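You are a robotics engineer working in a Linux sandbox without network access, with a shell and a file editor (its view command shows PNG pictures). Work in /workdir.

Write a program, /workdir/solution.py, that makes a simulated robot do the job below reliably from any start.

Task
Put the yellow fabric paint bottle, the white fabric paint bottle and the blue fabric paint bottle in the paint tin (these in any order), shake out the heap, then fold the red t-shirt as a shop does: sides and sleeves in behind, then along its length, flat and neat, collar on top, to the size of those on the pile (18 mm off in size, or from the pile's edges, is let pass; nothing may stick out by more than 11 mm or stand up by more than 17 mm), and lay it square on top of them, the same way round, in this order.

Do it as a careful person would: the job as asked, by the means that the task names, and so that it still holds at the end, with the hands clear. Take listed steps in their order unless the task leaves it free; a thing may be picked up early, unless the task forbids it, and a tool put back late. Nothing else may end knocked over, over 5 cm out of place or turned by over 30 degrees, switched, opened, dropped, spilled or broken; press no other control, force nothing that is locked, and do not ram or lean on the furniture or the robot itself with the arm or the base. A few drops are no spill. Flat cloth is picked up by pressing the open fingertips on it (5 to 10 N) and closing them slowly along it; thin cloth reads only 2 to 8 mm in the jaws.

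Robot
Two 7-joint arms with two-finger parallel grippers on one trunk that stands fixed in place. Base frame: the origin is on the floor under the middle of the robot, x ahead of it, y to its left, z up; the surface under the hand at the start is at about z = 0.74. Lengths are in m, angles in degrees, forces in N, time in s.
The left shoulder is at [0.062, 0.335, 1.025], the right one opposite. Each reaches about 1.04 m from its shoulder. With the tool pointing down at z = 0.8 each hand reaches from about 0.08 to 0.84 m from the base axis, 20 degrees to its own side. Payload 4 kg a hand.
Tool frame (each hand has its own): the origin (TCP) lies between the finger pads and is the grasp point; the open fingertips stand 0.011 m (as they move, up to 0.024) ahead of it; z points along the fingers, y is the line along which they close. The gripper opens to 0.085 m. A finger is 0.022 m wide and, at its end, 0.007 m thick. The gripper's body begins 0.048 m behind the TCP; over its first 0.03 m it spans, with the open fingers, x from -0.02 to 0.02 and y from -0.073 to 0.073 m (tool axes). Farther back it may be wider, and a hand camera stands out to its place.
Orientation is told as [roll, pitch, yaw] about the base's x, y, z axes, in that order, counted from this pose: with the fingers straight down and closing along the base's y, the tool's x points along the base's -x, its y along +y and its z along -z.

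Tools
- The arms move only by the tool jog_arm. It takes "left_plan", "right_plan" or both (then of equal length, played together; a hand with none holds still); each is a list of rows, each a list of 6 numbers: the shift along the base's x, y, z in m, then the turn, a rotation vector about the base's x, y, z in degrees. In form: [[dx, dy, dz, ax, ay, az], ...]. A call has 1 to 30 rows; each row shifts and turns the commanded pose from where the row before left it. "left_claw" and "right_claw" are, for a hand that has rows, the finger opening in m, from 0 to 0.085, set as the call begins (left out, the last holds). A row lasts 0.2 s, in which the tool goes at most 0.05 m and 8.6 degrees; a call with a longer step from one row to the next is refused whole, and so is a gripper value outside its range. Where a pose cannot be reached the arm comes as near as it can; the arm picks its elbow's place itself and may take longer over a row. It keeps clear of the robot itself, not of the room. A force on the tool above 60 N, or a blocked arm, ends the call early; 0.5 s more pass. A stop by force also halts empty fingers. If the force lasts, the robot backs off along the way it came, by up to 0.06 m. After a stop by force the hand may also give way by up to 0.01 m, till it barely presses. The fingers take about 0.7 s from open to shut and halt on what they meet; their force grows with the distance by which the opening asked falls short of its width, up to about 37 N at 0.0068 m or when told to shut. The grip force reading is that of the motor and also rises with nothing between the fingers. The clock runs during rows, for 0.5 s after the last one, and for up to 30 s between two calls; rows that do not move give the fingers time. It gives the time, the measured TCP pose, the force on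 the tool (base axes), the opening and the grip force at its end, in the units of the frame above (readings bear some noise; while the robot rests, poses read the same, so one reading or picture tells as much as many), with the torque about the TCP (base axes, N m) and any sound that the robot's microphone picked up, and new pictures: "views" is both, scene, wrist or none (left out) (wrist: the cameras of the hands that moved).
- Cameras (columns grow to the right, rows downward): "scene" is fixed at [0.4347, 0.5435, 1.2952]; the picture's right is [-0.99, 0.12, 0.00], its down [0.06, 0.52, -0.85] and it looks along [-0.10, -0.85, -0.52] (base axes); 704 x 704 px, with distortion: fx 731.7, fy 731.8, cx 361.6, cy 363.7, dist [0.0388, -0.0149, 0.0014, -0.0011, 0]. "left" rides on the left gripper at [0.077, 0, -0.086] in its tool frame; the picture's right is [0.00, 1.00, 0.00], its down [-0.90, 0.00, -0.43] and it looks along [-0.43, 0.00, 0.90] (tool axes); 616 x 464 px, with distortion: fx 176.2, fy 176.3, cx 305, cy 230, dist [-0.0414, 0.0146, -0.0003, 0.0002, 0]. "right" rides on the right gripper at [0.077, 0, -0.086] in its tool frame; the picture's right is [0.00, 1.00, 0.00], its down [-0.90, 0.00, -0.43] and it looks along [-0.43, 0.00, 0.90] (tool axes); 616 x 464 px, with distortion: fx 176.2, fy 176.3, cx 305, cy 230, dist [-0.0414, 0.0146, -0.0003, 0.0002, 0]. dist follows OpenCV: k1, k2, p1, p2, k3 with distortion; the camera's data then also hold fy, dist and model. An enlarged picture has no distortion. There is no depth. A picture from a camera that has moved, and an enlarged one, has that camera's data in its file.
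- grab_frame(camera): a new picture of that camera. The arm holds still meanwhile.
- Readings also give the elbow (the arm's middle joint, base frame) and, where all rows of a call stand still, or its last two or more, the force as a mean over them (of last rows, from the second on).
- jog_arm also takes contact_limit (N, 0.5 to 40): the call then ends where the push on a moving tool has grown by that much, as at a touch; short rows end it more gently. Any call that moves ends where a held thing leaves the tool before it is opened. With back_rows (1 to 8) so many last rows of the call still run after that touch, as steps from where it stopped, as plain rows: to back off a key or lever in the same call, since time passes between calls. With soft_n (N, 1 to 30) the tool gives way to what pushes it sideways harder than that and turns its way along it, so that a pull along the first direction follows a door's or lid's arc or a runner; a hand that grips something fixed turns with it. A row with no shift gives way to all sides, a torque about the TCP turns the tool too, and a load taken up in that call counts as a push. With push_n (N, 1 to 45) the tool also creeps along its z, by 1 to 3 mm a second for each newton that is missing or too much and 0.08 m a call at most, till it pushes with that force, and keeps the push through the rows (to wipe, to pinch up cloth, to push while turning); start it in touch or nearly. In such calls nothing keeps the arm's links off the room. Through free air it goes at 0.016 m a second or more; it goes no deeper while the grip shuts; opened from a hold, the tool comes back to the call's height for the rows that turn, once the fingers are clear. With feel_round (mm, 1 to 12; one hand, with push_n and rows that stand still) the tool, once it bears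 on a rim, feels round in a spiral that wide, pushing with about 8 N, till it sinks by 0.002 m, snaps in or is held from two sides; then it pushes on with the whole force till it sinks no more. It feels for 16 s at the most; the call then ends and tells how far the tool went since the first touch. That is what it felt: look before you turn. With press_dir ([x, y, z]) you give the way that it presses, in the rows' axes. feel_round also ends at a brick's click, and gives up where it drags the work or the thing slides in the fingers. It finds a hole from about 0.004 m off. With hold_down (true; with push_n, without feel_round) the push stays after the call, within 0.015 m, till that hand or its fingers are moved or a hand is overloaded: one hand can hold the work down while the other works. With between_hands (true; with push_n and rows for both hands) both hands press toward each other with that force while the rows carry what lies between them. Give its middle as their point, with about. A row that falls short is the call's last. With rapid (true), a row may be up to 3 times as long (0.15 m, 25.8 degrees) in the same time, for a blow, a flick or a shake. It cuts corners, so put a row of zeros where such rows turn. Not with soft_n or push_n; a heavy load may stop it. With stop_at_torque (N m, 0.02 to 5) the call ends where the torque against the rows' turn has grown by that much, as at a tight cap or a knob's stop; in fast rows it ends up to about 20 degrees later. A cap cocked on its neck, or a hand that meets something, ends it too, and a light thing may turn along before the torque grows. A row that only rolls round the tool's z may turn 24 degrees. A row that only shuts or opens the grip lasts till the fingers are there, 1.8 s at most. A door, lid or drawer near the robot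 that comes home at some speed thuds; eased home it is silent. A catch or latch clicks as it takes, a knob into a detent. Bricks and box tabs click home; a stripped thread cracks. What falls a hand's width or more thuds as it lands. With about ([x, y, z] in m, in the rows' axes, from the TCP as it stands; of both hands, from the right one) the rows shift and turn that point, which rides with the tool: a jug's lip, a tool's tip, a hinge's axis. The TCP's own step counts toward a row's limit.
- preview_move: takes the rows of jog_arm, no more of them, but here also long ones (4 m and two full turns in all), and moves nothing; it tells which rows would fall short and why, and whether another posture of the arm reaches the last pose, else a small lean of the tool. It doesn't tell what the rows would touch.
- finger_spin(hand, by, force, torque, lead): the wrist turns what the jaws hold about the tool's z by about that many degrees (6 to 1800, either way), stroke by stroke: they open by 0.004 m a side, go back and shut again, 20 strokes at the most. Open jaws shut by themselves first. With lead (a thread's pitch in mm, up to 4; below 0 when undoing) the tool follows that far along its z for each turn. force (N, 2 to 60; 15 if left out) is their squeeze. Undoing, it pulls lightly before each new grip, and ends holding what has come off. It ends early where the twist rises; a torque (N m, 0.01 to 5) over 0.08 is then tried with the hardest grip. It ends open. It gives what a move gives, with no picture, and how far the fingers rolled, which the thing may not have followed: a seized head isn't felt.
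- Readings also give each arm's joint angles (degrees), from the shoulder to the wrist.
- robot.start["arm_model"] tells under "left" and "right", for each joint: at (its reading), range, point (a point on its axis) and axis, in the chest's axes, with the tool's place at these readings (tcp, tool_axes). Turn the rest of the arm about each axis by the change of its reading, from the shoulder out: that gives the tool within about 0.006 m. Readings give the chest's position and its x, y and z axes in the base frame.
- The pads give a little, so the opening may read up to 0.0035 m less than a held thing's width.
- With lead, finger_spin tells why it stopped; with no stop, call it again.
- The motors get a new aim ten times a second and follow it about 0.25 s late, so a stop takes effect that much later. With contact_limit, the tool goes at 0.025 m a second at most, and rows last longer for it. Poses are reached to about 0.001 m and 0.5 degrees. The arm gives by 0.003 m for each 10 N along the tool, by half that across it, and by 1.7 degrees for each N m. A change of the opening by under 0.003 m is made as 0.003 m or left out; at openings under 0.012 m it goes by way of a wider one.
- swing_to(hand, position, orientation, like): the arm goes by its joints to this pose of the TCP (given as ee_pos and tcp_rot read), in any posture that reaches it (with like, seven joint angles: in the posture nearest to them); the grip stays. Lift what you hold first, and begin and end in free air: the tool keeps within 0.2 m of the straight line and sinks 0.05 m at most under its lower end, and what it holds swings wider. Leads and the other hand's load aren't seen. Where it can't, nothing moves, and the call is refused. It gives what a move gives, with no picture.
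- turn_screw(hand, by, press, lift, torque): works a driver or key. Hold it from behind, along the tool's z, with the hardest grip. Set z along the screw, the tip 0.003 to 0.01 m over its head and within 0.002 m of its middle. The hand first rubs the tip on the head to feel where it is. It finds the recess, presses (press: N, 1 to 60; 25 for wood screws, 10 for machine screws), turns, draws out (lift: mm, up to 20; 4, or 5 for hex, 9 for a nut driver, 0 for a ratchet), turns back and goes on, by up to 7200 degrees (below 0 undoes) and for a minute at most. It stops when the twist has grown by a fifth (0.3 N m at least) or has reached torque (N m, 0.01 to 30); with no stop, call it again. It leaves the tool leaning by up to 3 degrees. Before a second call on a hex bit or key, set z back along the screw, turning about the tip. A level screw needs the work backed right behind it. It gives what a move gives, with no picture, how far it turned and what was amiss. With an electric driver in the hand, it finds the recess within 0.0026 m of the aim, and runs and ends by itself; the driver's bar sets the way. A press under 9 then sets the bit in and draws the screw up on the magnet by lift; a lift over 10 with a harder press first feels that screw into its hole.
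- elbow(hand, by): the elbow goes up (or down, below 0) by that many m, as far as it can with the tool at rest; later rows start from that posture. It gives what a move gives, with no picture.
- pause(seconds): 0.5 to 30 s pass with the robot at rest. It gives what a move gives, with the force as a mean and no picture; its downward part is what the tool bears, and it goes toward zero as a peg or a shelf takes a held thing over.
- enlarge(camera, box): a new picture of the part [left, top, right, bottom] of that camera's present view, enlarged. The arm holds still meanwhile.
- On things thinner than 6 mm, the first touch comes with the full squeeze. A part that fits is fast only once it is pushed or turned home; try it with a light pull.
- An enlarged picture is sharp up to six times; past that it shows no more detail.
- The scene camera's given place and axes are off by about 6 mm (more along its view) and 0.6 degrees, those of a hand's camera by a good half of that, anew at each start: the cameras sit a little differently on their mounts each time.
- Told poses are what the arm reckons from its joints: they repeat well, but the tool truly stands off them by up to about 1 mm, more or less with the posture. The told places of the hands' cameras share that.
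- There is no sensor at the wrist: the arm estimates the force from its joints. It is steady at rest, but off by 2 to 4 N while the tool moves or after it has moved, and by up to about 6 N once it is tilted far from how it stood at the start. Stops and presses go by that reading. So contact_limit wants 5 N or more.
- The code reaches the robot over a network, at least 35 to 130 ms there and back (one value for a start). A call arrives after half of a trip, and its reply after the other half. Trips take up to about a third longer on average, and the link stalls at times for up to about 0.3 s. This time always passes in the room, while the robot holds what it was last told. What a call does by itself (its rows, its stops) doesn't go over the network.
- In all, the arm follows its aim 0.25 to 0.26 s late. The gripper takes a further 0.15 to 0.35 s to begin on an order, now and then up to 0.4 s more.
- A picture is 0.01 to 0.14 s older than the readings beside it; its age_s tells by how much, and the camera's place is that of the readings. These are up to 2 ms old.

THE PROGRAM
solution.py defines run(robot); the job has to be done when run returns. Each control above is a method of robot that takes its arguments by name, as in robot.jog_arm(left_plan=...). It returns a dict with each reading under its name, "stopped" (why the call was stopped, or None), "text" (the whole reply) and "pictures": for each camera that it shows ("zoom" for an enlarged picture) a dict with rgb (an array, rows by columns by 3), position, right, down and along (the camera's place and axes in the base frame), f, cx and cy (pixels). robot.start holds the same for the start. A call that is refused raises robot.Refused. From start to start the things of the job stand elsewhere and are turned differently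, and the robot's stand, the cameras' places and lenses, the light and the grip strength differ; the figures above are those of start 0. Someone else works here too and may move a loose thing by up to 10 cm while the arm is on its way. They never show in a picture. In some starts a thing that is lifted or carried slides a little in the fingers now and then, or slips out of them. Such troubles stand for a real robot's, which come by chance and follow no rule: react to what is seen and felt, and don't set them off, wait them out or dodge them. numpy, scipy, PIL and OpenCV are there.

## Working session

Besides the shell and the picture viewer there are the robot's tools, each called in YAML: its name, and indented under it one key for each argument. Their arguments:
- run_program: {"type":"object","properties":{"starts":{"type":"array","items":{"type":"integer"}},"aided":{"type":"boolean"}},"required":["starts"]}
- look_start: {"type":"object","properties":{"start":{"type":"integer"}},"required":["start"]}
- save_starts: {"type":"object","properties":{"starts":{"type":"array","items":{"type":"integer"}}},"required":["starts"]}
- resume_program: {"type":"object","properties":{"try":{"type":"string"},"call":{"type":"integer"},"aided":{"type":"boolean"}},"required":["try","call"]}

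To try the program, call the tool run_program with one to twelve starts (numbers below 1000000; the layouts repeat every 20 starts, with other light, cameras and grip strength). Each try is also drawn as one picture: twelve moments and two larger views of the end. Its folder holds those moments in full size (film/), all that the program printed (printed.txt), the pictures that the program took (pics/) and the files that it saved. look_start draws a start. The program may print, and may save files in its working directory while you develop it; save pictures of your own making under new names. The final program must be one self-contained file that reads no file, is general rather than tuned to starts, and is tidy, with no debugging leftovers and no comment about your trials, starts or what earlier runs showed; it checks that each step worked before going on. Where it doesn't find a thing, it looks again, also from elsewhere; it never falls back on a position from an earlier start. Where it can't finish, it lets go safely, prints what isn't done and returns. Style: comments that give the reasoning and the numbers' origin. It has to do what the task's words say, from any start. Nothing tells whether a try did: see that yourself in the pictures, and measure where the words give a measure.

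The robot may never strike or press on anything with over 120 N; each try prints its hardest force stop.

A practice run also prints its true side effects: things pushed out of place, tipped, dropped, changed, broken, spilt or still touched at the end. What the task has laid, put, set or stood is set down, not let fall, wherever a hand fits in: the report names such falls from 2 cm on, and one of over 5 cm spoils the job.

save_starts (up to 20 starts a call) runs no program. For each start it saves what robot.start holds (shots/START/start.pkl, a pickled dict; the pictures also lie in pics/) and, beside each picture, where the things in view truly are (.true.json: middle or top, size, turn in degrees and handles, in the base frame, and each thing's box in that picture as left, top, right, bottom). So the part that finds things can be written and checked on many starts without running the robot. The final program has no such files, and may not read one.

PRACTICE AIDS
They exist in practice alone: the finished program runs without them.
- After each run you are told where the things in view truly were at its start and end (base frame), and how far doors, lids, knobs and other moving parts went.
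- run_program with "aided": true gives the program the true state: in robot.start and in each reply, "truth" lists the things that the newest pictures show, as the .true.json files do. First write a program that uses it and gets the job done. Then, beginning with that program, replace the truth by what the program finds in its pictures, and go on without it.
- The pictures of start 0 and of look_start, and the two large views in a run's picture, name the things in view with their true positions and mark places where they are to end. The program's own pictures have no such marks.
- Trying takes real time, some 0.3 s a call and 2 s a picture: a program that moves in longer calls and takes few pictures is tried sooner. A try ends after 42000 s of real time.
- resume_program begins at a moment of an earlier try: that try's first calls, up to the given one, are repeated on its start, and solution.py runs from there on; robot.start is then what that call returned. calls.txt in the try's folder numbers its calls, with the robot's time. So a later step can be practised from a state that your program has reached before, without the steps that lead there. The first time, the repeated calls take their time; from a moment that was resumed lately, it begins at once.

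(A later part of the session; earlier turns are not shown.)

```bash
cd /workdir; ls; wc -l src/*.py; cat mk.sh; cat src/a_head.py src/b_view.py
```

```text
dev
mk.sh
pics
runs
shots
solution.py
src
src_013
src_014
src_015
src_017
start0
v
   33 src/a_head.py
  118 src/b_view.py
  165 src/c2_things.py
  148 src/c_shape.py
  158 src/d_move.py
  251 src/e_table.py
  273 src/f_cloth.py
  311 src/g_fold.py
 1457 total
#!/bin/bash
cd /workdir; cat src/a_head.py src/b_view.py src/c_shape.py src/c2_things.py src/d_move.py src/e_table.py src/f_cloth.py src/g_fold.py dev/dbg.py "$@" > solution.py
from contextlib import suppress

import cv2
import numpy as np
from scipy.ndimage import map_coordinates
from scipy.optimize import least_squares
from scipy.spatial.transform import Rotation, Slerp

TABLE = 0.74
BOTH = ("left", "right")


def unit(v):
    return np.asarray(v, float) / max(np.linalg.norm(v), 1e-9)


def heading(v):
    return float(np.degrees(np.arctan2(v[1], v[0])))


def way(angle):
    return np.array([np.cos(np.radians(angle)), np.sin(np.radians(angle))])


def turned(v, angle):
    c, s = way(angle)
    return np.asarray(v, float) @ np.array([[c, s], [-s, c]])


def wrapped(angle, period=360.0):
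    return (angle + period / 2) % period - period / 2


# ---------------------------------------------------------------- pictures

CELL = 0.002
ORIGIN = np.array([0.16, -1.02])
GRID = ORIGIN + CELL * np.stack(np.meshgrid(np.arange(440), np.arange(640), indexing="ij"), -1)


def on_table(places):
    """The table runs from x = 0.225 to the white wall at 1.05, and its left edge is at y = 0.235."""
    return (places[..., 0] > 0.235) & (places[..., 0] < 1.0) & (places[..., 1] < 0.22)


def project(picture, points):
    """Pixels of base-frame points; far outside the picture for points behind the lens."""
    rel = np.asarray(points, float) - picture["position"]
    depth = rel @ picture["along"]
    x, y = (rel @ picture[k] / np.maximum(depth, 1e-3) for k in ("right", "down"))
    r2 = x * x + y * y
    if picture.get("dist") is not None and len(picture["dist"]):
        k1, k2, p1, p2, k3 = picture["dist"]
        gain = 1 + k1 * r2 + k2 * r2 ** 2 + k3 * r2 ** 3
        x, y = (x * gain + 2 * p1 * x * y + p2 * (r2 + 2 * x * x),
                y * gain + p1 * (r2 + 2 * y * y) + 2 * p2 * x * y)
    pixels = np.stack([picture["cx"] + picture["f"] * x,
                       picture["cy"] + (picture.get("fy") or picture["f"]) * y], -1)
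    pixels[(depth < 1e-3) | (r2 > 6)] = -1e4
    return pixels


def top_view(picture, height):
    """The picture redrawn on GRID as if all in it lay at that height; black where unseen."""
    pixels = project(picture, np.dstack([GRID, np.full(GRID.shape[:2], height)]))
    return cv2.remap(np.ascontiguousarray(picture["rgb"]), pixels.astype(np.float32), None,
                     cv2.INTER_LINEAR)


def channels(rgb):
    return np.moveaxis(cv2.GaussianBlur(rgb.astype(np.float32), (3, 3), 0), -1, 0)


def is_red(rgb):
    """Red cloth has green about as low as blue; in wood, green lies midway to red."""
    r, g, b = channels(rgb)
    return (r > 1.45 * g + 4) & (g - b < 0.22 * (r - b)) & (r > 1.3 * b)


def is_print(rgb):
    """The star and the lettering: far more green than the red cloth has."""
    r, g, _ = channels(rgb)
    return g > 0.62 * r


def is_yellow(rgb):
    r, g, b = channels(rgb)
    return (g > 1.9 * b + 3) & (g > 0.7 * r)


def is_blue(rgb):
    r, g, b = channels(rgb)
    return (b > 1.7 * r + 3) & (b > 1.25 * g)


def is_grey(rgb):
    """Blue is about 1.05 of green in the tin and the white bottle, 0.86 in the pale board."""
    r, g, b = channels(rgb)
    return (b > 0.96 * g) & (b > 0.9 * r) & (r > 0.8 * g) & (g > 8)


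def is_green(rgb):
    """Red and blue add up to 1.4 times green in the pile's top shirt, 1.7 times in the mat."""
    r, g, b = channels(rgb)
    return (r + b < 1.56 * g) & (r < 0.85 * g)


def is_mat(rgb):
    r, g, b = channels(rgb)
    return (r < g) & (b < 1.03 * g) & on_table(GRID) & ~grown(opened(is_green(rgb), 4), 4)


def morphed(mask, operation, cells):
    return cv2.morphologyEx(mask.astype(np.uint8), operation, np.ones((2 * cells + 1, 2 * cells + 1))) > 0


def grown(mask, cells):
    return morphed(mask, cv2.MORPH_DILATE, cells)


def opened(mask, cells):
    return morphed(mask, cv2.MORPH_OPEN, cells)


def closed(mask, cells):
    return morphed(mask, cv2.MORPH_CLOSE, cells)


def largest_patch(mask):
    """The largest connected patch of a mask with its holes filled, and its outline in metres."""
    outlines = cv2.findContours(mask.astype(np.uint8), cv2.RETR_EXTERNAL, cv2.CHAIN_APPROX_NONE)[0]
    patch = np.zeros(mask.shape, np.uint8)
    if not outlines:
        return patch > 0, np.zeros((0, 2))
    outline = max(outlines, key=cv2.contourArea)
    cv2.drawContours(patch, [outline], -1, 1, -1)
    return patch > 0, ORIGIN + CELL * outline[:, 0, ::-1]


def sample(field, points, origin=ORIGIN):
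    cells = (np.asarray(points) - origin) / CELL
    return map_coordinates(field, np.moveaxis(cells, -1, 0).reshape(2, -1), order=1,
                           mode="nearest").reshape(cells.shape[:-1])


def signed_distance(mask):
    """Metres to the mask's edge, negative inside."""
    inside, outside = (cv2.distanceTransform(m.astype(np.uint8), cv2.DIST_L2, 5) for m in (mask, ~mask))
    return CELL * np.where(mask, 0.5 - inside, outside - 0.5)
```

```bash
cd /workdir; cat src/d_move.py src/e_table.py
```

```text
# ---------------------------------------------------------------- moving the arms

FINGERTIP = 0.024                  # the shut fingertips stand this far ahead of the TCP
UPPER_ARM, FOREARM, HAND = 0.42, 0.314, 0.309 + FINGERTIP      # lengths from the arm model
READING_ZERO = np.diag([-1.0, 1.0, -1.0])     # the tool's axes at a reading of [0, 0, 0]
DOWN = np.diag([1.0, -1.0, -1.0])             # fingers down, camera towards +x
STILL = [0.0] * 6


def stop(xy, z, yaw, lean=(0.0, 0.0)):
    """A waypoint: the fingertips' place, the camera's heading, and the fingers' lean in degrees."""
    return np.array([xy[0], xy[1], z, yaw, lean[0], lean[1]], float)


def leaned(lean):
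    return Rotation.from_rotvec([lean[1], -lean[0], 0], degrees=True).as_matrix()


def spun(yaw):
    return Rotation.from_euler("z", yaw, degrees=True).as_matrix() @ DOWN


class Arms:
    """Both arms, moved along waypoints."""

    def __init__(self, robot):
        self.robot, self.state = robot, robot.start
        chest = np.array(robot.start["chest position"])
        self.shoulder = {hand: chest + robot.start["arm_model"][hand]["point"][1] for hand in BOTH}
        self.yaw = {hand: 0.0 for hand in BOTH}
        self.mount = {hand: np.zeros(5) for hand in BOTH}

    def bearing(self, hand, xy):
        return heading(np.asarray(xy[:2]) - self.shoulder[hand][:2])

    def reach(self, hand, xy):
        return np.linalg.norm(np.asarray(xy[:2]) - self.shoulder[hand][:2])

    def width(self, hand):
        return self.state[hand + "_width"]

    def measured(self, hand):
        axes = Rotation.from_euler("xyz", self.state[hand + "_tcp_rot"], degrees=True).as_matrix()
        return np.array(self.state[hand + "_ee_pos"]), axes @ READING_ZERO

    def here(self, hand, up=0.0):
        """The waypoint at which the hand stands, or one straight above it."""
        tcp, axes = self.measured(hand)
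        fingers = axes[:, 2]
        lean = unit(fingers[:2]) * np.degrees(np.arccos(np.clip(-fingers[2], -1, 1)))
        yaw = heading((leaned(lean).T @ axes)[:, 0])
        tip = tcp + FINGERTIP * fingers
        return stop(tip, tip[2] + up, self.yaw[hand] + wrapped(yaw - self.yaw[hand]), lean)

    def pose(self, hand, point):
        """TCP and axes for a waypoint, the fingers leaning out or in only as far as reach demands.

        That keeps the elbow bent by 35 to 140 degrees (wrist 0.27 to 0.70 m from the shoulder)
        and the wrist 14 degrees short of its limit.
        """
        extra = np.array(sorted(np.arange(-40, 90, 0.5), key=abs))
        leans = point[4:] + extra[:, None] * way(self.bearing(hand, point))
        size = np.maximum(np.linalg.norm(leans, axis=1), 1e-6)
        fingers = np.c_[leans * (np.sin(np.radians(size)) / size)[:, None], -np.cos(np.radians(size))]
        wrist = point[:3] - HAND * fingers - self.shoulder[hand]
        span, flat = np.linalg.norm(wrist, axis=1), np.linalg.norm(wrist[:, :2], axis=1)
        slope = np.arctan2(wrist[:, 2], flat) - np.arccos(
            np.clip((span ** 2 + FOREARM ** 2 - UPPER_ARM ** 2) / (2 * span * FOREARM), -1, 1))
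        forearm = np.c_[wrist[:, :2] * (np.cos(slope) / flat)[:, None], np.sin(slope)]
        fits = (span > 0.27) & (span < 0.70) & ((forearm * fingers).sum(1) > np.cos(np.radians(103)))
        k = fits.argmax() if fits.any() else span.argmin()
        return point[:3] - FINGERTIP * fingers[k], leaned(leans[k]) @ spun(point[3])

    def jaws_across(self, hand, xy, across, later=()):
        """The camera heading that makes the jaws close along `across` with the least wrist roll.

        `later` lists (place, further turn) that the hand is to reach with the same grip.
        """
        def roll(yaw):
            return max(abs(yaw + turn - self.bearing(hand, place)) for place, turn in ((xy, 0), *later))
        return min((wrapped(across + 90, 180) + k for k in (-180, 0, 180)), key=roll)

    def level_lean(self, hand, xy, yaw, least=0):
        """A lean about the jaws' own line, so that both fingertips meet the table together."""
        outwards = way(yaw) * np.sign(way(yaw) @ way(self.bearing(hand, xy)))
        for size in sorted(range(-30, 56, 2), key=lambda size: abs(size - least)):
            point = stop(xy, TABLE + 0.01, yaw, size * outwards)
            if abs(self.pose(hand, point)[1][2, 1]) < 0.02:
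                break
        return point[4:]

    def rows(self, paths, step):
        """Rows for the hands, in step with each other, each within a row's limits."""
        tracks = {}
        for hand, path in paths.items():
            tracks[hand] = [self.here(hand)] + list(path)
        poses = {hand: [self.measured(hand)] for hand in paths}
        for leg in range(len(next(iter(paths.values())))):
            change = [track[leg + 1] - track[leg] for track in tracks.values()]
            count = max(int(max(np.linalg.norm(c[:3]) / 0.006, np.linalg.norm(c[3:]))) for c in change) + 1
            for (hand, track), c in zip(tracks.items(), change):
                poses[hand] += [self.pose(hand, track[leg] + c * (k + 1) / count) for k in range(count)]
        turn = 8.4 * max(1, step / 0.05)
        pace = 1e-6
        for track in poses.values():
            places, axes = np.array([p for p, _ in track]), Rotation.from_matrix([r for _, r in track])
            pace = np.maximum(pace, np.maximum(np.linalg.norm(np.diff(places, axis=0), axis=1) / step,
                                               np.degrees((axes[1:] * axes[:-1].inv()).magnitude()) / turn))
        clock = np.r_[0, np.cumsum(pace)]
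        ticks = np.linspace(0, clock[-1], int(clock[-1]) + 2)
        plans = {}
        for hand, track in poses.items():
            places = np.array([np.interp(ticks, clock, c) for c in np.array([p for p, _ in track]).T]).T
            axes = Slerp(clock, Rotation.from_matrix([r for _, r in track]))(ticks)
            plans[hand] = np.c_[np.diff(places, axis=0),
                                (axes[1:] * axes[:-1].inv()).as_rotvec(degrees=True)].tolist()
        return plans

    def jog(self, plans, claws=None, **options):
        options.update({hand + "_plan": plan for hand, plan in plans.items()})
        options.update({hand + "_claw": width for hand, width in (claws or {}).items()})
        self.state = self.robot.jog_arm(**options)
        return not self.state["stopped"]

    def move(self, paths, step=0.049, claws=None, rest=0, **options):
        """Follow a list of waypoints with each hand, `step` metres a row. False if stopped."""
        plans = {hand: plan + [STILL] * rest for hand, plan in self.rows(paths, step).items()}
        if step > 0.05:
            options["rapid"] = True
        for hand, path in paths.items():
            self.yaw[hand] = (self.here(hand)[3] + path[-1][3]) / 2     # within half a turn of any stop
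        return all(self.jog({hand: plan[first:first + 30] for hand, plan in plans.items()}, claws, **options)
                   for first in range(0, len(next(iter(plans.values()))), 30))

    def grip(self, claws, **options):
        return self.jog({hand: [STILL] for hand in claws}, claws, **options)

    def swing(self, hand, point, like):
        tcp, axes = self.pose(hand, point)
        reading = Rotation.from_matrix(axes @ READING_ZERO).as_euler("xyz", degrees=True)
        with suppress(self.robot.Refused):                      # the arm then keeps its posture
            self.state = self.robot.swing_to(hand=hand, position=tcp.tolist(), orientation=reading.tolist(), like=like)
            self.yaw[hand] = point[3]

    def look(self, hand, middle, half, height):
        """An enlarged picture of a rectangle of the table from where that hand's camera is now."""
        tcp, axes = self.measured(hand)
        camera = dict(self.robot.start["pictures"][hand], position=tcp + axes @ [0.077, 0, -0.086],
                      right=axes[:, 1], down=axes @ [-0.903, 0, -0.43], along=axes @ [-0.43, 0, 0.903])
        rows, columns = camera["rgb"].shape[:2]
        corners = np.asarray(middle) + half * np.array([[1, 1], [1, -1], [-1, 1], [-1, -1]])
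        pixels = project(camera, np.c_[corners, np.full(4, height)])
        first = np.clip(pixels.min(0), 0, [columns - 40, rows - 40])
        last = np.clip(pixels.max(0), first + 39, [columns - 1, rows - 1])
        reply = self.robot.enlarge(camera=hand, box=[int(n) for n in (*first, *last)])
        return remounted(reply["pictures"]["zoom"], self.mount[hand])


# ---------------------------------------------------------------- looking about

PARK = {"left": stop((0.50, 0.20), 1.0, -15), "right": stop((0.48, -0.33), 1.15, 0, (5, 0))}
POSTURE = {"left": [20, 22, 0, 84, 0, 75, 0], "right": [0, 12, 0, 70, 0, 95, 0]}      # elbows up
CAMERA_OUT = 0.077                 # the hand's camera stands this far beside the fingers


class Stuck(Exception):
    """The job cannot go on."""


class Slipped(Exception):
    """The fingers missed or lost what they were to hold, or a move was stopped."""


class Untidy(Exception):
    """The shirt has not come to lie as the fold wants it."""


def park(arms):
    """Both hands open and high up: the left one aside, the right one's camera over the mat."""
    left, right = arms.here("left"), arms.here("right")
    left[:2] += np.clip(-0.22 - left[1], 0, 0.1) * unit([-0.2, 1])       # first out from under the right arm
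    left[2], right[2] = max(left[2], 0.88), max(right[2], 0.92)
    arms.move({"left": [left, PARK["left"]], "right": [right, PARK["right"]]}, step=0.09,
              claws=dict.fromkeys(BOTH, 0.085), rest=1)
    for hand in BOTH:
        joints = arms.state[hand + "_joint angles"]
        if abs(joints[2]) > 35 or joints[5] < 10:                         # the elbow has wandered sideways
            arms.swing(hand, PARK[hand], POSTURE[hand])


def look_down(arms, hand, xy, z, half, yaw=0.0):
    """A picture from straight above a place, with the fingertips at that height."""
    arms.move({hand: [stop(xy - CAMERA_OUT * way(yaw), z, yaw)]}, rest=1)
    return arms.look(hand, xy, half, 0.77)


def search(arms, hand, lookouts, z, half, find):
    """Look down on one place after another till `find` makes something of the picture."""
    for xy in lookouts:
        found = find(look_down(arms, hand, np.array(xy), z, half))
        if found is not None:
            return found
    return None


def calibrate(arms):
    """Find how the right camera sits on its mount, from three views of the mat."""
    pictures = []
    for yaw in (-85, 85, 0):
        arms.move({"right": [PARK["right"] + [0, 0, 0, yaw, 0, 0]]}, step=0.09, rest=2)
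        pictures.append(arms.look("right", (0.56, -0.34), 0.36, TABLE))
    arms.mount["right"] = mount_error(pictures)
    note("mount", arms.mount["right"].round(4))  #D


# ---------------------------------------------------------------- the bottles

BOTTLE_LOOKOUTS = [(0.46, 0.0), (0.46, 0.12), (0.5, -0.2), (0.66, 0.0)]
CLEARING = np.array([0.70, 0.12])  # bare table beyond the board, far enough out for a leaning hand
BOTTLE_GRIP = 0.026                # 4 mm under the bottle's width squeezes it with about 22 N
BOTTLE_LOW, BOTTLE_HIGH = TABLE + 0.026, TABLE + 0.125     # at its shoulder; its foot above the others


def holds_bottle(arms):
    return arms.width("left") > BOTTLE_GRIP + 0.002


def locate_bottle(arms, colour):
    """The tin and a bottle, which need not show in the same picture."""
    tin = None
    for xy in BOTTLE_LOOKOUTS:
        picture = look_down(arms, "left", np.array(xy), 1.0, 0.24)
        tin = tin or find_tin(picture)
        bottle = tin and find_bottle(picture, colour, tin)[0]
        if bottle:
            return tin, bottle
    return None, None


def across_tin(tin):
    """The hand's heading at which the jaws close across the tin, where there is room for them."""
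    return wrapped(tin.axis + 90, 180) - 90


def take_bottle(arms, place, z, yaw, lean=(0, 0)):
    """Come down along the fingers, grip, and lift."""
    low = stop(place, z, yaw, lean)
    back = np.r_[-arms.pose("left", low)[1][:, 2], 0, 0, 0]
    arms.move({"left": [low + 0.08 * back]}, claws={"left": 0.06})
    if arms.move({"left": [low]}, contact_limit=8):
        arms.grip({"left": BOTTLE_GRIP})
    if not arms.move({"left": [stop(place, BOTTLE_HIGH, yaw, lean)]}, step=0.03) or not holds_bottle(arms):
        raise Slipped


def carry_bottle(arms, point):
    if not arms.move({"left": [point]}, step=0.03, rest=1) or not holds_bottle(arms):
        raise Slipped


def leave_bottle(arms, low):
    """Lower the bottle till it stands, open and rise. It may hang up to 2 cm lower than it was taken."""
    carry_bottle(arms, low + [0, 0, 0.045, 0, 0, 0])
    arms.move({"left": [low]}, contact_limit=6)
    if arms.here("left")[2] > low[2] + 0.027:                   # that is the tin's rim or another bottle
        carry_bottle(arms, stop(low, BOTTLE_HIGH, low[3], low[4:]))
        return False
    arms.grip({"left": 0.046})
    back = np.r_[-arms.measured("left")[1][:, 2], 0, 0, 0]
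    arms.move({"left": [arms.here("left") + 0.06 * back, stop(low, BOTTLE_HIGH, low[3])]})
    return True


def lay_bottle_ready(arms, bottle, axis):
    """Carry a lying bottle to the clearing, and lay it there with its nozzle that way."""
    turn = wrapped(axis - bottle.axis)
    yaw = arms.jaws_across("left", bottle.origin, bottle.axis + 90, [(CLEARING, turn)])
    take_bottle(arms, bottle.origin, TABLE + 0.008, yaw)
    carry_bottle(arms, stop(CLEARING, BOTTLE_HIGH, yaw + turn))
    leave_bottle(arms, stop(CLEARING, TABLE + 0.004, yaw + turn))


def stand_bottle(arms, bottle):
    """Take a lying bottle with the fingers leaning 55 degrees to its foot, and tip them back by 90.

    The hand also turns by 110 degrees, since it can lean sideways there but not towards the robot.
    """
    yaw = wrapped(bottle.axis + 180)
    take_bottle(arms, bottle.origin + 0.012 * way(yaw), TABLE + 0.009, yaw, 55 * way(yaw))
    yaw = arms.bearing("left", CLEARING) + 110
    carry_bottle(arms, stop(CLEARING, BOTTLE_HIGH, yaw, -35 * way(yaw)))
    leave_bottle(arms, stop(CLEARING, TABLE + 0.003, yaw, -35 * way(yaw)))


def move_bottle(arms, colour, place, tin, slot):
    """One go at a bottle. It is looked at anew right before it is taken, and so is the tin."""
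    yaw = across_tin(tin)
    for _ in range(3):                                          # till the camera is straight above it
        picture = look_down(arms, "left", place, BOTTLE_HIGH, 0.13, yaw)
        bottle, length = find_bottle(picture, colour, tin)
        note("bottle", colour, bottle and (bottle.origin.round(3), round(bottle.axis)), round(length, 3))  #D
        if bottle is None:
            return
        if np.linalg.norm(bottle.origin - place) < 0.02:
            break
        place = bottle.origin
    if length > 0.05:                                           # a standing one is 0.03 across
        bottle = find_bottle(picture, colour, tin, TABLE + 0.018)[0] or bottle
        to_shoulder = arms.bearing("left", CLEARING) + 180
        if abs(wrapped(bottle.axis - to_shoulder)) > 25 or np.linalg.norm(bottle.origin - CLEARING) > 0.06:
            return lay_bottle_ready(arms, bottle, to_shoulder)
        return stand_bottle(arms, bottle)
    arms.move({"left": [stop(bottle.origin, BOTTLE_LOW + 0.08, yaw)]}, claws={"left": 0.06}, rest=1)
    again = find_bottle(arms.look("left", bottle.origin, 0.1, 0.77), colour, tin)[0]
    note("again", again and again.origin.round(3))  #D
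    if again is None or np.linalg.norm(again.origin - bottle.origin) > 0.015:
        return
    take_bottle(arms, bottle.origin, BOTTLE_LOW, yaw)
    for _ in range(4):
        carry_bottle(arms, stop(tin.origin + slot * way(yaw), BOTTLE_HIGH, yaw))
        seen = find_tin(arms.look("left", tin.origin, 0.17, 0.77))
        note("tin", tin.origin.round(3), round(tin.axis), seen and (seen.origin.round(3), round(seen.axis)))  #D
        if seen is None or np.linalg.norm(seen.origin - tin.origin) > 0.012:
            tin = search(arms, "left", BOTTLE_LOOKOUTS, 1.0, 0.24, find_tin) or tin
            yaw = across_tin(tin)
            carry_bottle(arms, stop(tin.origin + slot * way(yaw), BOTTLE_HIGH, yaw))
        if leave_bottle(arms, stop(tin.origin + slot * way(yaw), BOTTLE_LOW - 0.003, yaw)):
            return
    carry_bottle(arms, stop(bottle.origin, BOTTLE_HIGH, yaw))
    leave_bottle(arms, stop(bottle.origin, BOTTLE_LOW - 0.003, yaw))      # back where it stood


def bottles_into_tin(arms):
    """Stand the bottles in a row along the tin, 4 cm apart."""
    missing = []
    for colour, slot in (("white", 0.0), ("yellow", -0.04), ("blue", 0.04)):
        for _ in range(12):
            tin, bottle = locate_bottle(arms, colour)
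            note("locate", colour, tin and (tin.origin.round(3), round(tin.axis), bottle.origin.round(3)))  #D
            if tin is None or (abs(tin.spot(bottle.origin)) < TIN_SIZE / 2).all():
                break
            try:
                move_bottle(arms, colour, bottle.origin, tin, slot)
            except Slipped:
                note("SLIPPED")  #D
            arms.move({"left": [arms.here("left", 0.04)]}, claws={"left": 0.085})
        if tin is None or (abs(tin.spot(bottle.origin)) > TIN_SIZE / 2).any():
            missing.append(colour)
    if missing:
        raise Stuck("not seen in it: " + ", ".join(missing))


# ---------------------------------------------------------------- the tray with the pile

ASIDE = Lie((0.39, -0.865), 0)     # at the table's right end, clear of the spread shirt
TRAY_LOOKOUTS = [(0.44, -0.7), (0.46, -0.55), (0.48, -0.82), (0.68, -0.6), (0.68, -0.3)]


class Tray:
    """The tray under the pile, headed to the collars. It is slid aside, up to the folded shirt, and back."""

    def __init__(self, arms):
        self.arms = arms
        self.lie = self.pile = self.home = self.expected = None

    def find(self, picture):
        """The pile and the tray. Under the red shirt the tray is also sought where it was left."""
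        for is_cloth, height in ((is_green, PILE_TOP), (is_red, PILE_TOP + PACKET_TOP)):
            pile = find_pile(picture, is_cloth, height)
            lie = pile and find_tray(picture, pile)
            if lie:
                return pile, lie
        lie = self.expected and find_tray(picture, self.expected)
        return lie and (lie, lie)

    def locate(self):
        lookouts = ([self.expected.origin] if self.expected else []) + TRAY_LOOKOUTS
        found = search(self.arms, "right", lookouts, 1.08, 0.27, self.find)
        if found is None:
            raise Stuck("the pile is not to be seen")
        note("pile", *[(lie.origin.round(4), round(lie.axis, 1)) for lie in found])  #D
        self.pile, self.lie = found
        self.expected = self.lie

    def slide(self, route):
        """Slide it through a list of lies by the rim at the collar end, where the pile leaves most room."""
        def rim(x, y, axis):
            return stop([x, y] + (TRAY_SIZE[0] / 2 - 0.002) * way(axis), TABLE + 0.007, axis + 90)
        arms = self.arms
        lies = np.array([[*lie.origin, wrapped(lie.axis + 80) - 80] for lie in [self.lie] + route])
        first = rim(*lies[0])
        arms.move({"right": [first + [0, 0, 0.15, 0, 0, 0], first + [0, 0, 0.015, 0, 0, 0]]}, claws={"right": 0.026})
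        if arms.move({"right": [first]}, contact_limit=8) and arms.grip({"right": 0}) and arms.width("right") > 0.002:
            self.home, self.expected = self.home or self.lie, route[-1]
            arms.move({"right": [rim(*lie) for a, b in zip(lies, lies[1:])
                                 for lie in np.linspace(a, b, int(abs(a[2] - b[2]) / 10) + 2)[1:]]}, step=0.04)
        arms.grip({"right": 0.022})
        arms.move({"right": [arms.here("right", 0.13)]})

    def bring(self, route):
        """Slide it along the route, and on from wherever it stays behind."""
        for _ in range(5):
            self.locate()
            gaps = np.array([[np.linalg.norm(lie.origin - self.lie.origin), abs(wrapped(lie.axis - self.lie.axis))]
                             for lie in route])
            if (gaps[-1] < [0.015, 5]).all():
                return
            self.slide(route[(gaps @ [1, 0.002]).argmin():])    # a degree moves the rim by 2 mm
        raise Stuck("the tray does not slide to its place")
```

```bash
cd /workdir; cat src/f_cloth.py
```

```text
# ---------------------------------------------------------------- handling cloth

SIDE = {"left": 1, "right": -1}
# Where the shirt is folded: the middle of its hem and its heading. Both arms reach all of it there.
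WORK = Lie((0.285, -0.39), 15)


def survey(arms):
    """The shirt as the parked right hand sees it."""
    for middle, half in (((0.565, -0.34), 0.37), ((0.6, -0.4), 0.6)):
        shirt = Shirt(top_view(arms.look("right", middle, half, TABLE), TABLE + 0.005))
        if shirt.area > 0.015:                                  # a tight heap covers 0.028
            return shirt

    def find(picture):
        shirt = Shirt(top_view(picture, TABLE + 0.005))
        return shirt if shirt.area > 0.015 else None
    shirt = search(arms, "right", TRAY_LOOKOUTS, 1.08, 0.4, find)
    if shirt is None:
        raise Stuck("the red shirt is not to be seen")
    return shirt


def press_and_close(arms, grips, opening, leans, height):
    """Press the open fingertips on the cloth with 7 N and close them."""
    paths = {}
    for hand, (place, yaw) in grips.items():
        lean = arms.level_lean(hand, place, yaw, leans.get(hand, 0))
        z = height + 0.004 + 0.011 * np.sin(np.radians(np.linalg.norm(lean)))       # half a finger's width
        paths[hand] = [stop(place, level, yaw, lean) for level in (height + 0.13, z + 0.05, z)]
    arms.move(paths, claws=dict.fromkeys(grips, opening))
    if max(np.linalg.norm((arms.here(hand) - path[-1])[:3]) for hand, path in paths.items()) > 0.03:
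        raise Slipped
    if height > TABLE + 0.02:                                   # on the tray the cloth's height is not known
        arms.move({hand: [arms.here(hand, TABLE + 0.005 - height)] for hand in grips}, contact_limit=6)
    arms.jog({hand: [STILL] * 3 for hand in grips}, push_n=7)
    arms.grip(dict.fromkeys(grips, 0), push_n=7)


def holds_cloth(arms, hand):
    return 0.0008 < arms.width(hand) < 0.02                     # empty jaws read 0, cloth 1.5 to 10 mm


def pinch(arms, grips, opening, leans=None, height=TABLE):
    """Take the cloth; `grips` has (place, yaw) by hand. A hand that comes up empty tries again, wider."""
    for wider in (0, 0.02):
        press_and_close(arms, grips, opening + wider, leans or {}, height)
        grips = {hand: grip for hand, grip in grips.items() if not holds_cloth(arms, hand)}
        if not grips:
            return
        note("EMPTY", list(grips))  #D
    raise Slipped


def carry(arms, paths, holding=None, **options):
    if not arms.move(paths, **options) or not all(holds_cloth(arms, hand) for hand in holding or paths):
        raise Slipped


def release(arms, hands, opening=0.04):
    """Open just so far that the fingers stay on the cloth they held, and draw them out lengthwise."""
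    arms.grip(dict.fromkeys(hands, opening))
    arms.move({hand: [arms.here(hand, 0.015) - np.r_[0.03 * arms.measured(hand)[1][:, 2], 0, 0, 0]]
               for hand in hands})


def let_go(arms):
    """Bring down whatever cloth a hand still holds, open both hands and park them."""
    for hand in BOTH:
        point = arms.here(hand)
        if holds_cloth(arms, hand) and point[2] > TABLE + 0.1:
            other = BOTH[hand == "left"]
            paths = {hand: [stop((0.52, -0.33 + 0.1 * SIDE[hand]), TABLE + 0.08, point[3])]}
            paths[other] = [stop((0.52, -0.33 + 0.25 * SIDE[other]), TABLE + 0.15, arms.here(other)[3])]
            arms.move(paths)
    release(arms, BOTH, 0.06)
    park(arms)


def shake(arms, hands, depth):
    if not arms.jog({hand: [[0, 0, -depth, 0, 0, 0], STILL, [0, 0, depth, 0, 0, 0], STILL] for hand in hands},
                    rapid=True):
        raise Slipped


class Hold:
    """Both hands on the cloth, moved like the ends of a bar."""

    def __init__(self, arms, longest=1.0):
        self.arms, self.first = arms, {hand: arms.here(hand) for hand in BOTH}
        bar = self.first["left"] - self.first["right"]
        self.middle, self.line = (self.first["left"] + self.first["right"])[:2] / 2, heading(bar)
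        self.span = min(np.linalg.norm(bar[:3]), longest)

    def at(self, middle, height, line, lean=(0, 0)):
        return {hand: stop(middle + SIDE[hand] * self.span / 2 * way(line), TABLE + height,
                           self.first[hand][3] + wrapped(line - self.line), lean) for hand in BOTH}

    def follow(self, *stops, **options):
        carry(self.arms, {hand: [both[hand] for both in stops] for hand in BOTH}, **options)

    def shake_out(self, middle, height, line):
        """Lift the shirt clear of the table, and shake it once."""
        self.follow(self.at(self.middle, 0.14, self.line),
                    self.at((self.middle + middle) / 2, 0.8 * height, (self.line + line) / 2),
                    self.at(middle, height, line), step=0.07, rest=1)
        shake(self.arms, BOTH, 0.06)


# ---------------------------------------------------------------- shaking out

def lay_away(hold):
    """Lay the hanging shirt down away from the robot, as far out as both hands reach.

    It hangs 0.34 long between the cuffs; 6 cm of dragging turn its lower end out behind.
    """
    y = WORK.origin[1]
    hold.shake_out(np.array([0.28, y]), 0.42, 90)
    hold.follow(*(hold.at(np.array([x, y]), height, 90)
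                  for x, height in ((0.29, 0.34), (0.39, 0.30), (0.64, 0.05), (0.68, 0.014))))
    release(hold.arms, BOTH)


def lay_by_hem(hold):
    """Lay the shirt down towards the robot, collar first. It hangs 0.46 long from the hem's corners."""
    line, lean = WORK.axis + 90, 10 * way(WORK.axis)
    hold.shake_out(WORK.place([0.56, 0]), 0.53, line)
    hold.follow(*(hold.at(WORK.place([v, 0]), height, line, lean * (height < 0.1))
                  for v, height in ((0.555, 0.47), (0.43, 0.40), (0.37, 0.33), (0.10, 0.05), (0.05, 0.022),
                                    (0.02, 0.014))))
    release(hold.arms, BOTH)


def trail(arms, place, across):
    """Hang the shirt from the right hand, and draw it over the table so that its lowest end trails.

    Gives the place of that end, and its distance from the hand.
    """
    pinch(arms, {"right": (place, grip_yaw(arms, "right", place, across))}, 0.05)
    yaw, high = arms.here("right")[3], np.array([0.68, -0.05])
    carry(arms, {"right": [arms.here("right", 0.15), stop(high, 1.39, yaw)],
                 "left": [arms.here("left"), stop((0.5, 0.3), 1.05, -15)]}, ["right"], step=0.08, rest=1)
    shake(arms, ["right"], 0.08)
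    carry(arms, {"right": [stop(high, 1.30, yaw), stop((0.55, -0.62), 0.84, yaw)],
                 "left": [arms.here("left"), stop((0.60, -0.05), 0.98, -35, (12, -10))]}, ["right"])
    shirt, held = Shirt(top_view(arms.look("left", (0.65, -0.18), 0.25, TABLE), TABLE + 0.005)), arms.here("right")
    if shirt.area < 0.003:
        raise Slipped
    far = shirt.outline[np.linalg.norm(shirt.outline - held[:2], axis=1).argmax()]
    tail = shirt.tip(far, unit(far - held[:2]), 0.05, 0.04)
    note("tail", tail.round(3), np.linalg.norm(np.r_[tail, TABLE] - held[:3]).round(3))  #D
    return tail, np.linalg.norm(np.r_[tail, TABLE] - held[:3])


def hang(arms, place, across, blind=False):
    """Hang the shirt from a cuff, take the hem's corner that then hangs lowest, and shake it out between them.

    Those two lie over 0.40 apart. After a blind grip into a heap, a shorter tail tells that the hand holds
    the body; hanging the shirt by its tail twice more then leads to a hem corner and from there to a cuff.
    """
    tail, span = trail(arms, place, across)
    for _ in range(2 if blind and span < 0.40 else 0):
        arms.move({"right": [arms.here("right", -0.06)], "left": [PARK["left"]]})
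        release(arms, ["right"], 0.06)
        tail, span = trail(arms, tail, 0)
    pinch(arms, {"left": (tail, arms.bearing("left", tail))}, 0.05)
    lay_away(Hold(arms, 0.52))


def grip_yaw(arms, hand, place, across, turn=0):
    """Jaws closing along `across`; but far out, where the hand must lean, across its way from the shoulder."""
    bearing = arms.bearing(hand, place)
    if arms.reach(hand, place) > 0.70 and abs(wrapped(across + 90 - bearing, 180)) > 35:
        return bearing
    return arms.jaws_across(hand, place, across, [(WORK.place([0.25, 0.15 * SIDE[hand]]), turn)])


def within_reach(arms, places):
    """Leaning by 35 degrees a hand reaches 0.9 on the table; the arms must not cross."""
    return (5 < heading(places["left"] - places["right"]) < 165
            and all(arms.reach(hand, place) < 0.9 for hand, place in places.items()))


def take_both(arms, places, across, opening):
    turn = wrapped(WORK.axis + 90 - heading(places["left"] - places["right"]))
    pinch(arms, {hand: (place, grip_yaw(arms, hand, place, across, turn)) for hand, place in places.items()}, opening)


def take_hem(arms, lie, corners):
    inwards = unit(corners["right"] - corners["left"])
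    take_both(arms, {hand: corner + 0.012 * way(lie.axis) + 0.016 * SIDE[hand] * inwards
                     for hand, corner in corners.items()}, lie.axis, 0.04)
    lay_by_hem(Hold(arms))


def take_cuffs(arms, _, cuffs):
    pinch(arms, {hand: (cuff, arms.bearing(hand, cuff)) for hand, cuff in cuffs.items()}, 0.045)
    lay_away(Hold(arms, 0.52))


def neighbouring_ends(arms, shirt):
    """Of a shirt lying as a triangle: its apex and the nearer end of its long side, by hand."""
    outline = shirt.outline[::2]
    first, second = np.unravel_index(np.linalg.norm(outline[:, None] - outline, axis=2).argmax(), (len(outline),) * 2)
    apex = outline[abs((outline - outline[first]) @ turned(unit(outline[second] - outline[first]), 90)).argmax()]
    for end in sorted(outline[[first, second]], key=lambda end: np.linalg.norm(end - apex)):
        pair = [shirt.tip(point, unit(point - shirt.points.mean(0)), 0.03, 0.035) for point in (apex, end)]
        for places in (dict(zip(BOTH, pair)), dict(zip(BOTH, pair[::-1]))):
            if np.linalg.norm(end - apex) > 0.24 and within_reach(arms, places):
                return places
    return None


def spread_further(arms, shirt, done):
    """Do the move that opens this shirt most, and give its name.

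    Laid down by the hem it is flat; laid down by the cuffs its hem is free. It comes to lie face
    down only if the right hand holds the wearer's right side, so else it is hung from that cuff.
    """
    # Straight from the heap, a yoke that is folded over may hide the print; hung from a cuff, it shows.
    face_up = shirt.shows_print() or done[-1:] == ["heap"] and shirt.hem_is_free() and not shirt.yoke_is_free()
    left_side = -1 if face_up else 1
    chest_seen = face_up or shirt.area > (0.095 if shirt.shows(YOKE, 0.014) > 0.75 else 0.12)
    # A hem that lies rolled under stays so when it is taken again; hanging free, it unrolls.
    hem_helps = done[-3:] != ["hem"] * 3 and (done[-1:] != ["hem"] or shirt.hem_is_unrolled())
    for name, free, find, take in (("hem", hem_helps and shirt.hem_is_free(), shirt.hem_corner, take_hem),
                                   ("cuffs", done[-2:] != ["cuffs"] * 2 and shirt.yoke_is_free(), shirt.cuff, take_cuffs)):
        if not free:
            continue
        for side in [left_side] if chest_seen else [1, -1]:
            places = {hand: find(side * SIDE[hand]) for hand in BOTH}
            if within_reach(arms, places):
                note("OP", name, places)  #D
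                take(arms, shirt.lie, places)
                return name
        note("OP right cuff")  #D
        hang(arms, shirt.cuff(-left_side), shirt.lie.axis)
        return "right cuff"
    places = neighbouring_ends(arms, shirt) if shirt.area > 0.06 and done[-1:] != ["ends"] else None
    if places:
        note("OP ends", places)  #D
        take_both(arms, places, heading(places["left"] - places["right"]) + 90, 0.045)
        lay_by_hem(Hold(arms, 0.36))
        return "ends"
    middle = shirt.points.mean(0)
    far = shirt.outline[np.linalg.norm(shirt.outline - middle, axis=1).argmax()]
    note("OP heap")  #D
    hang(arms, shirt.tip(far, unit(far - middle), 0.05, 0.04), heading(far - middle) + 90, blind=shirt.area < 0.045)
    return "heap"


def spread(arms):
    """Shake the shirt out till it lies flat, face down, with its hem at the robot."""
    done = []
    for _ in range(14):
        shirt = survey(arms).match()
        if done[-1:] == ["cuffs"] and not shirt.hem_is_free():  # a muddled yoke misleads the match
            shirt.try_near_hem()
        describe("STATE", shirt)  #D
        if (shirt.lies_flat() and np.linalg.norm(shirt.lie.origin - WORK.origin) < 0.04
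                and abs(wrapped(shirt.lie.axis - WORK.axis)) < 7):
            return shirt
        if overtime(): raise Stuck("overtime")  #D
        try:
            done.append(spread_further(arms, shirt, done))
            park(arms)
        except Slipped:
            note("SLIPPED")  #D
            done.append("slip")
            let_go(arms)
    raise Stuck("the shirt does not come to lie flat")
```

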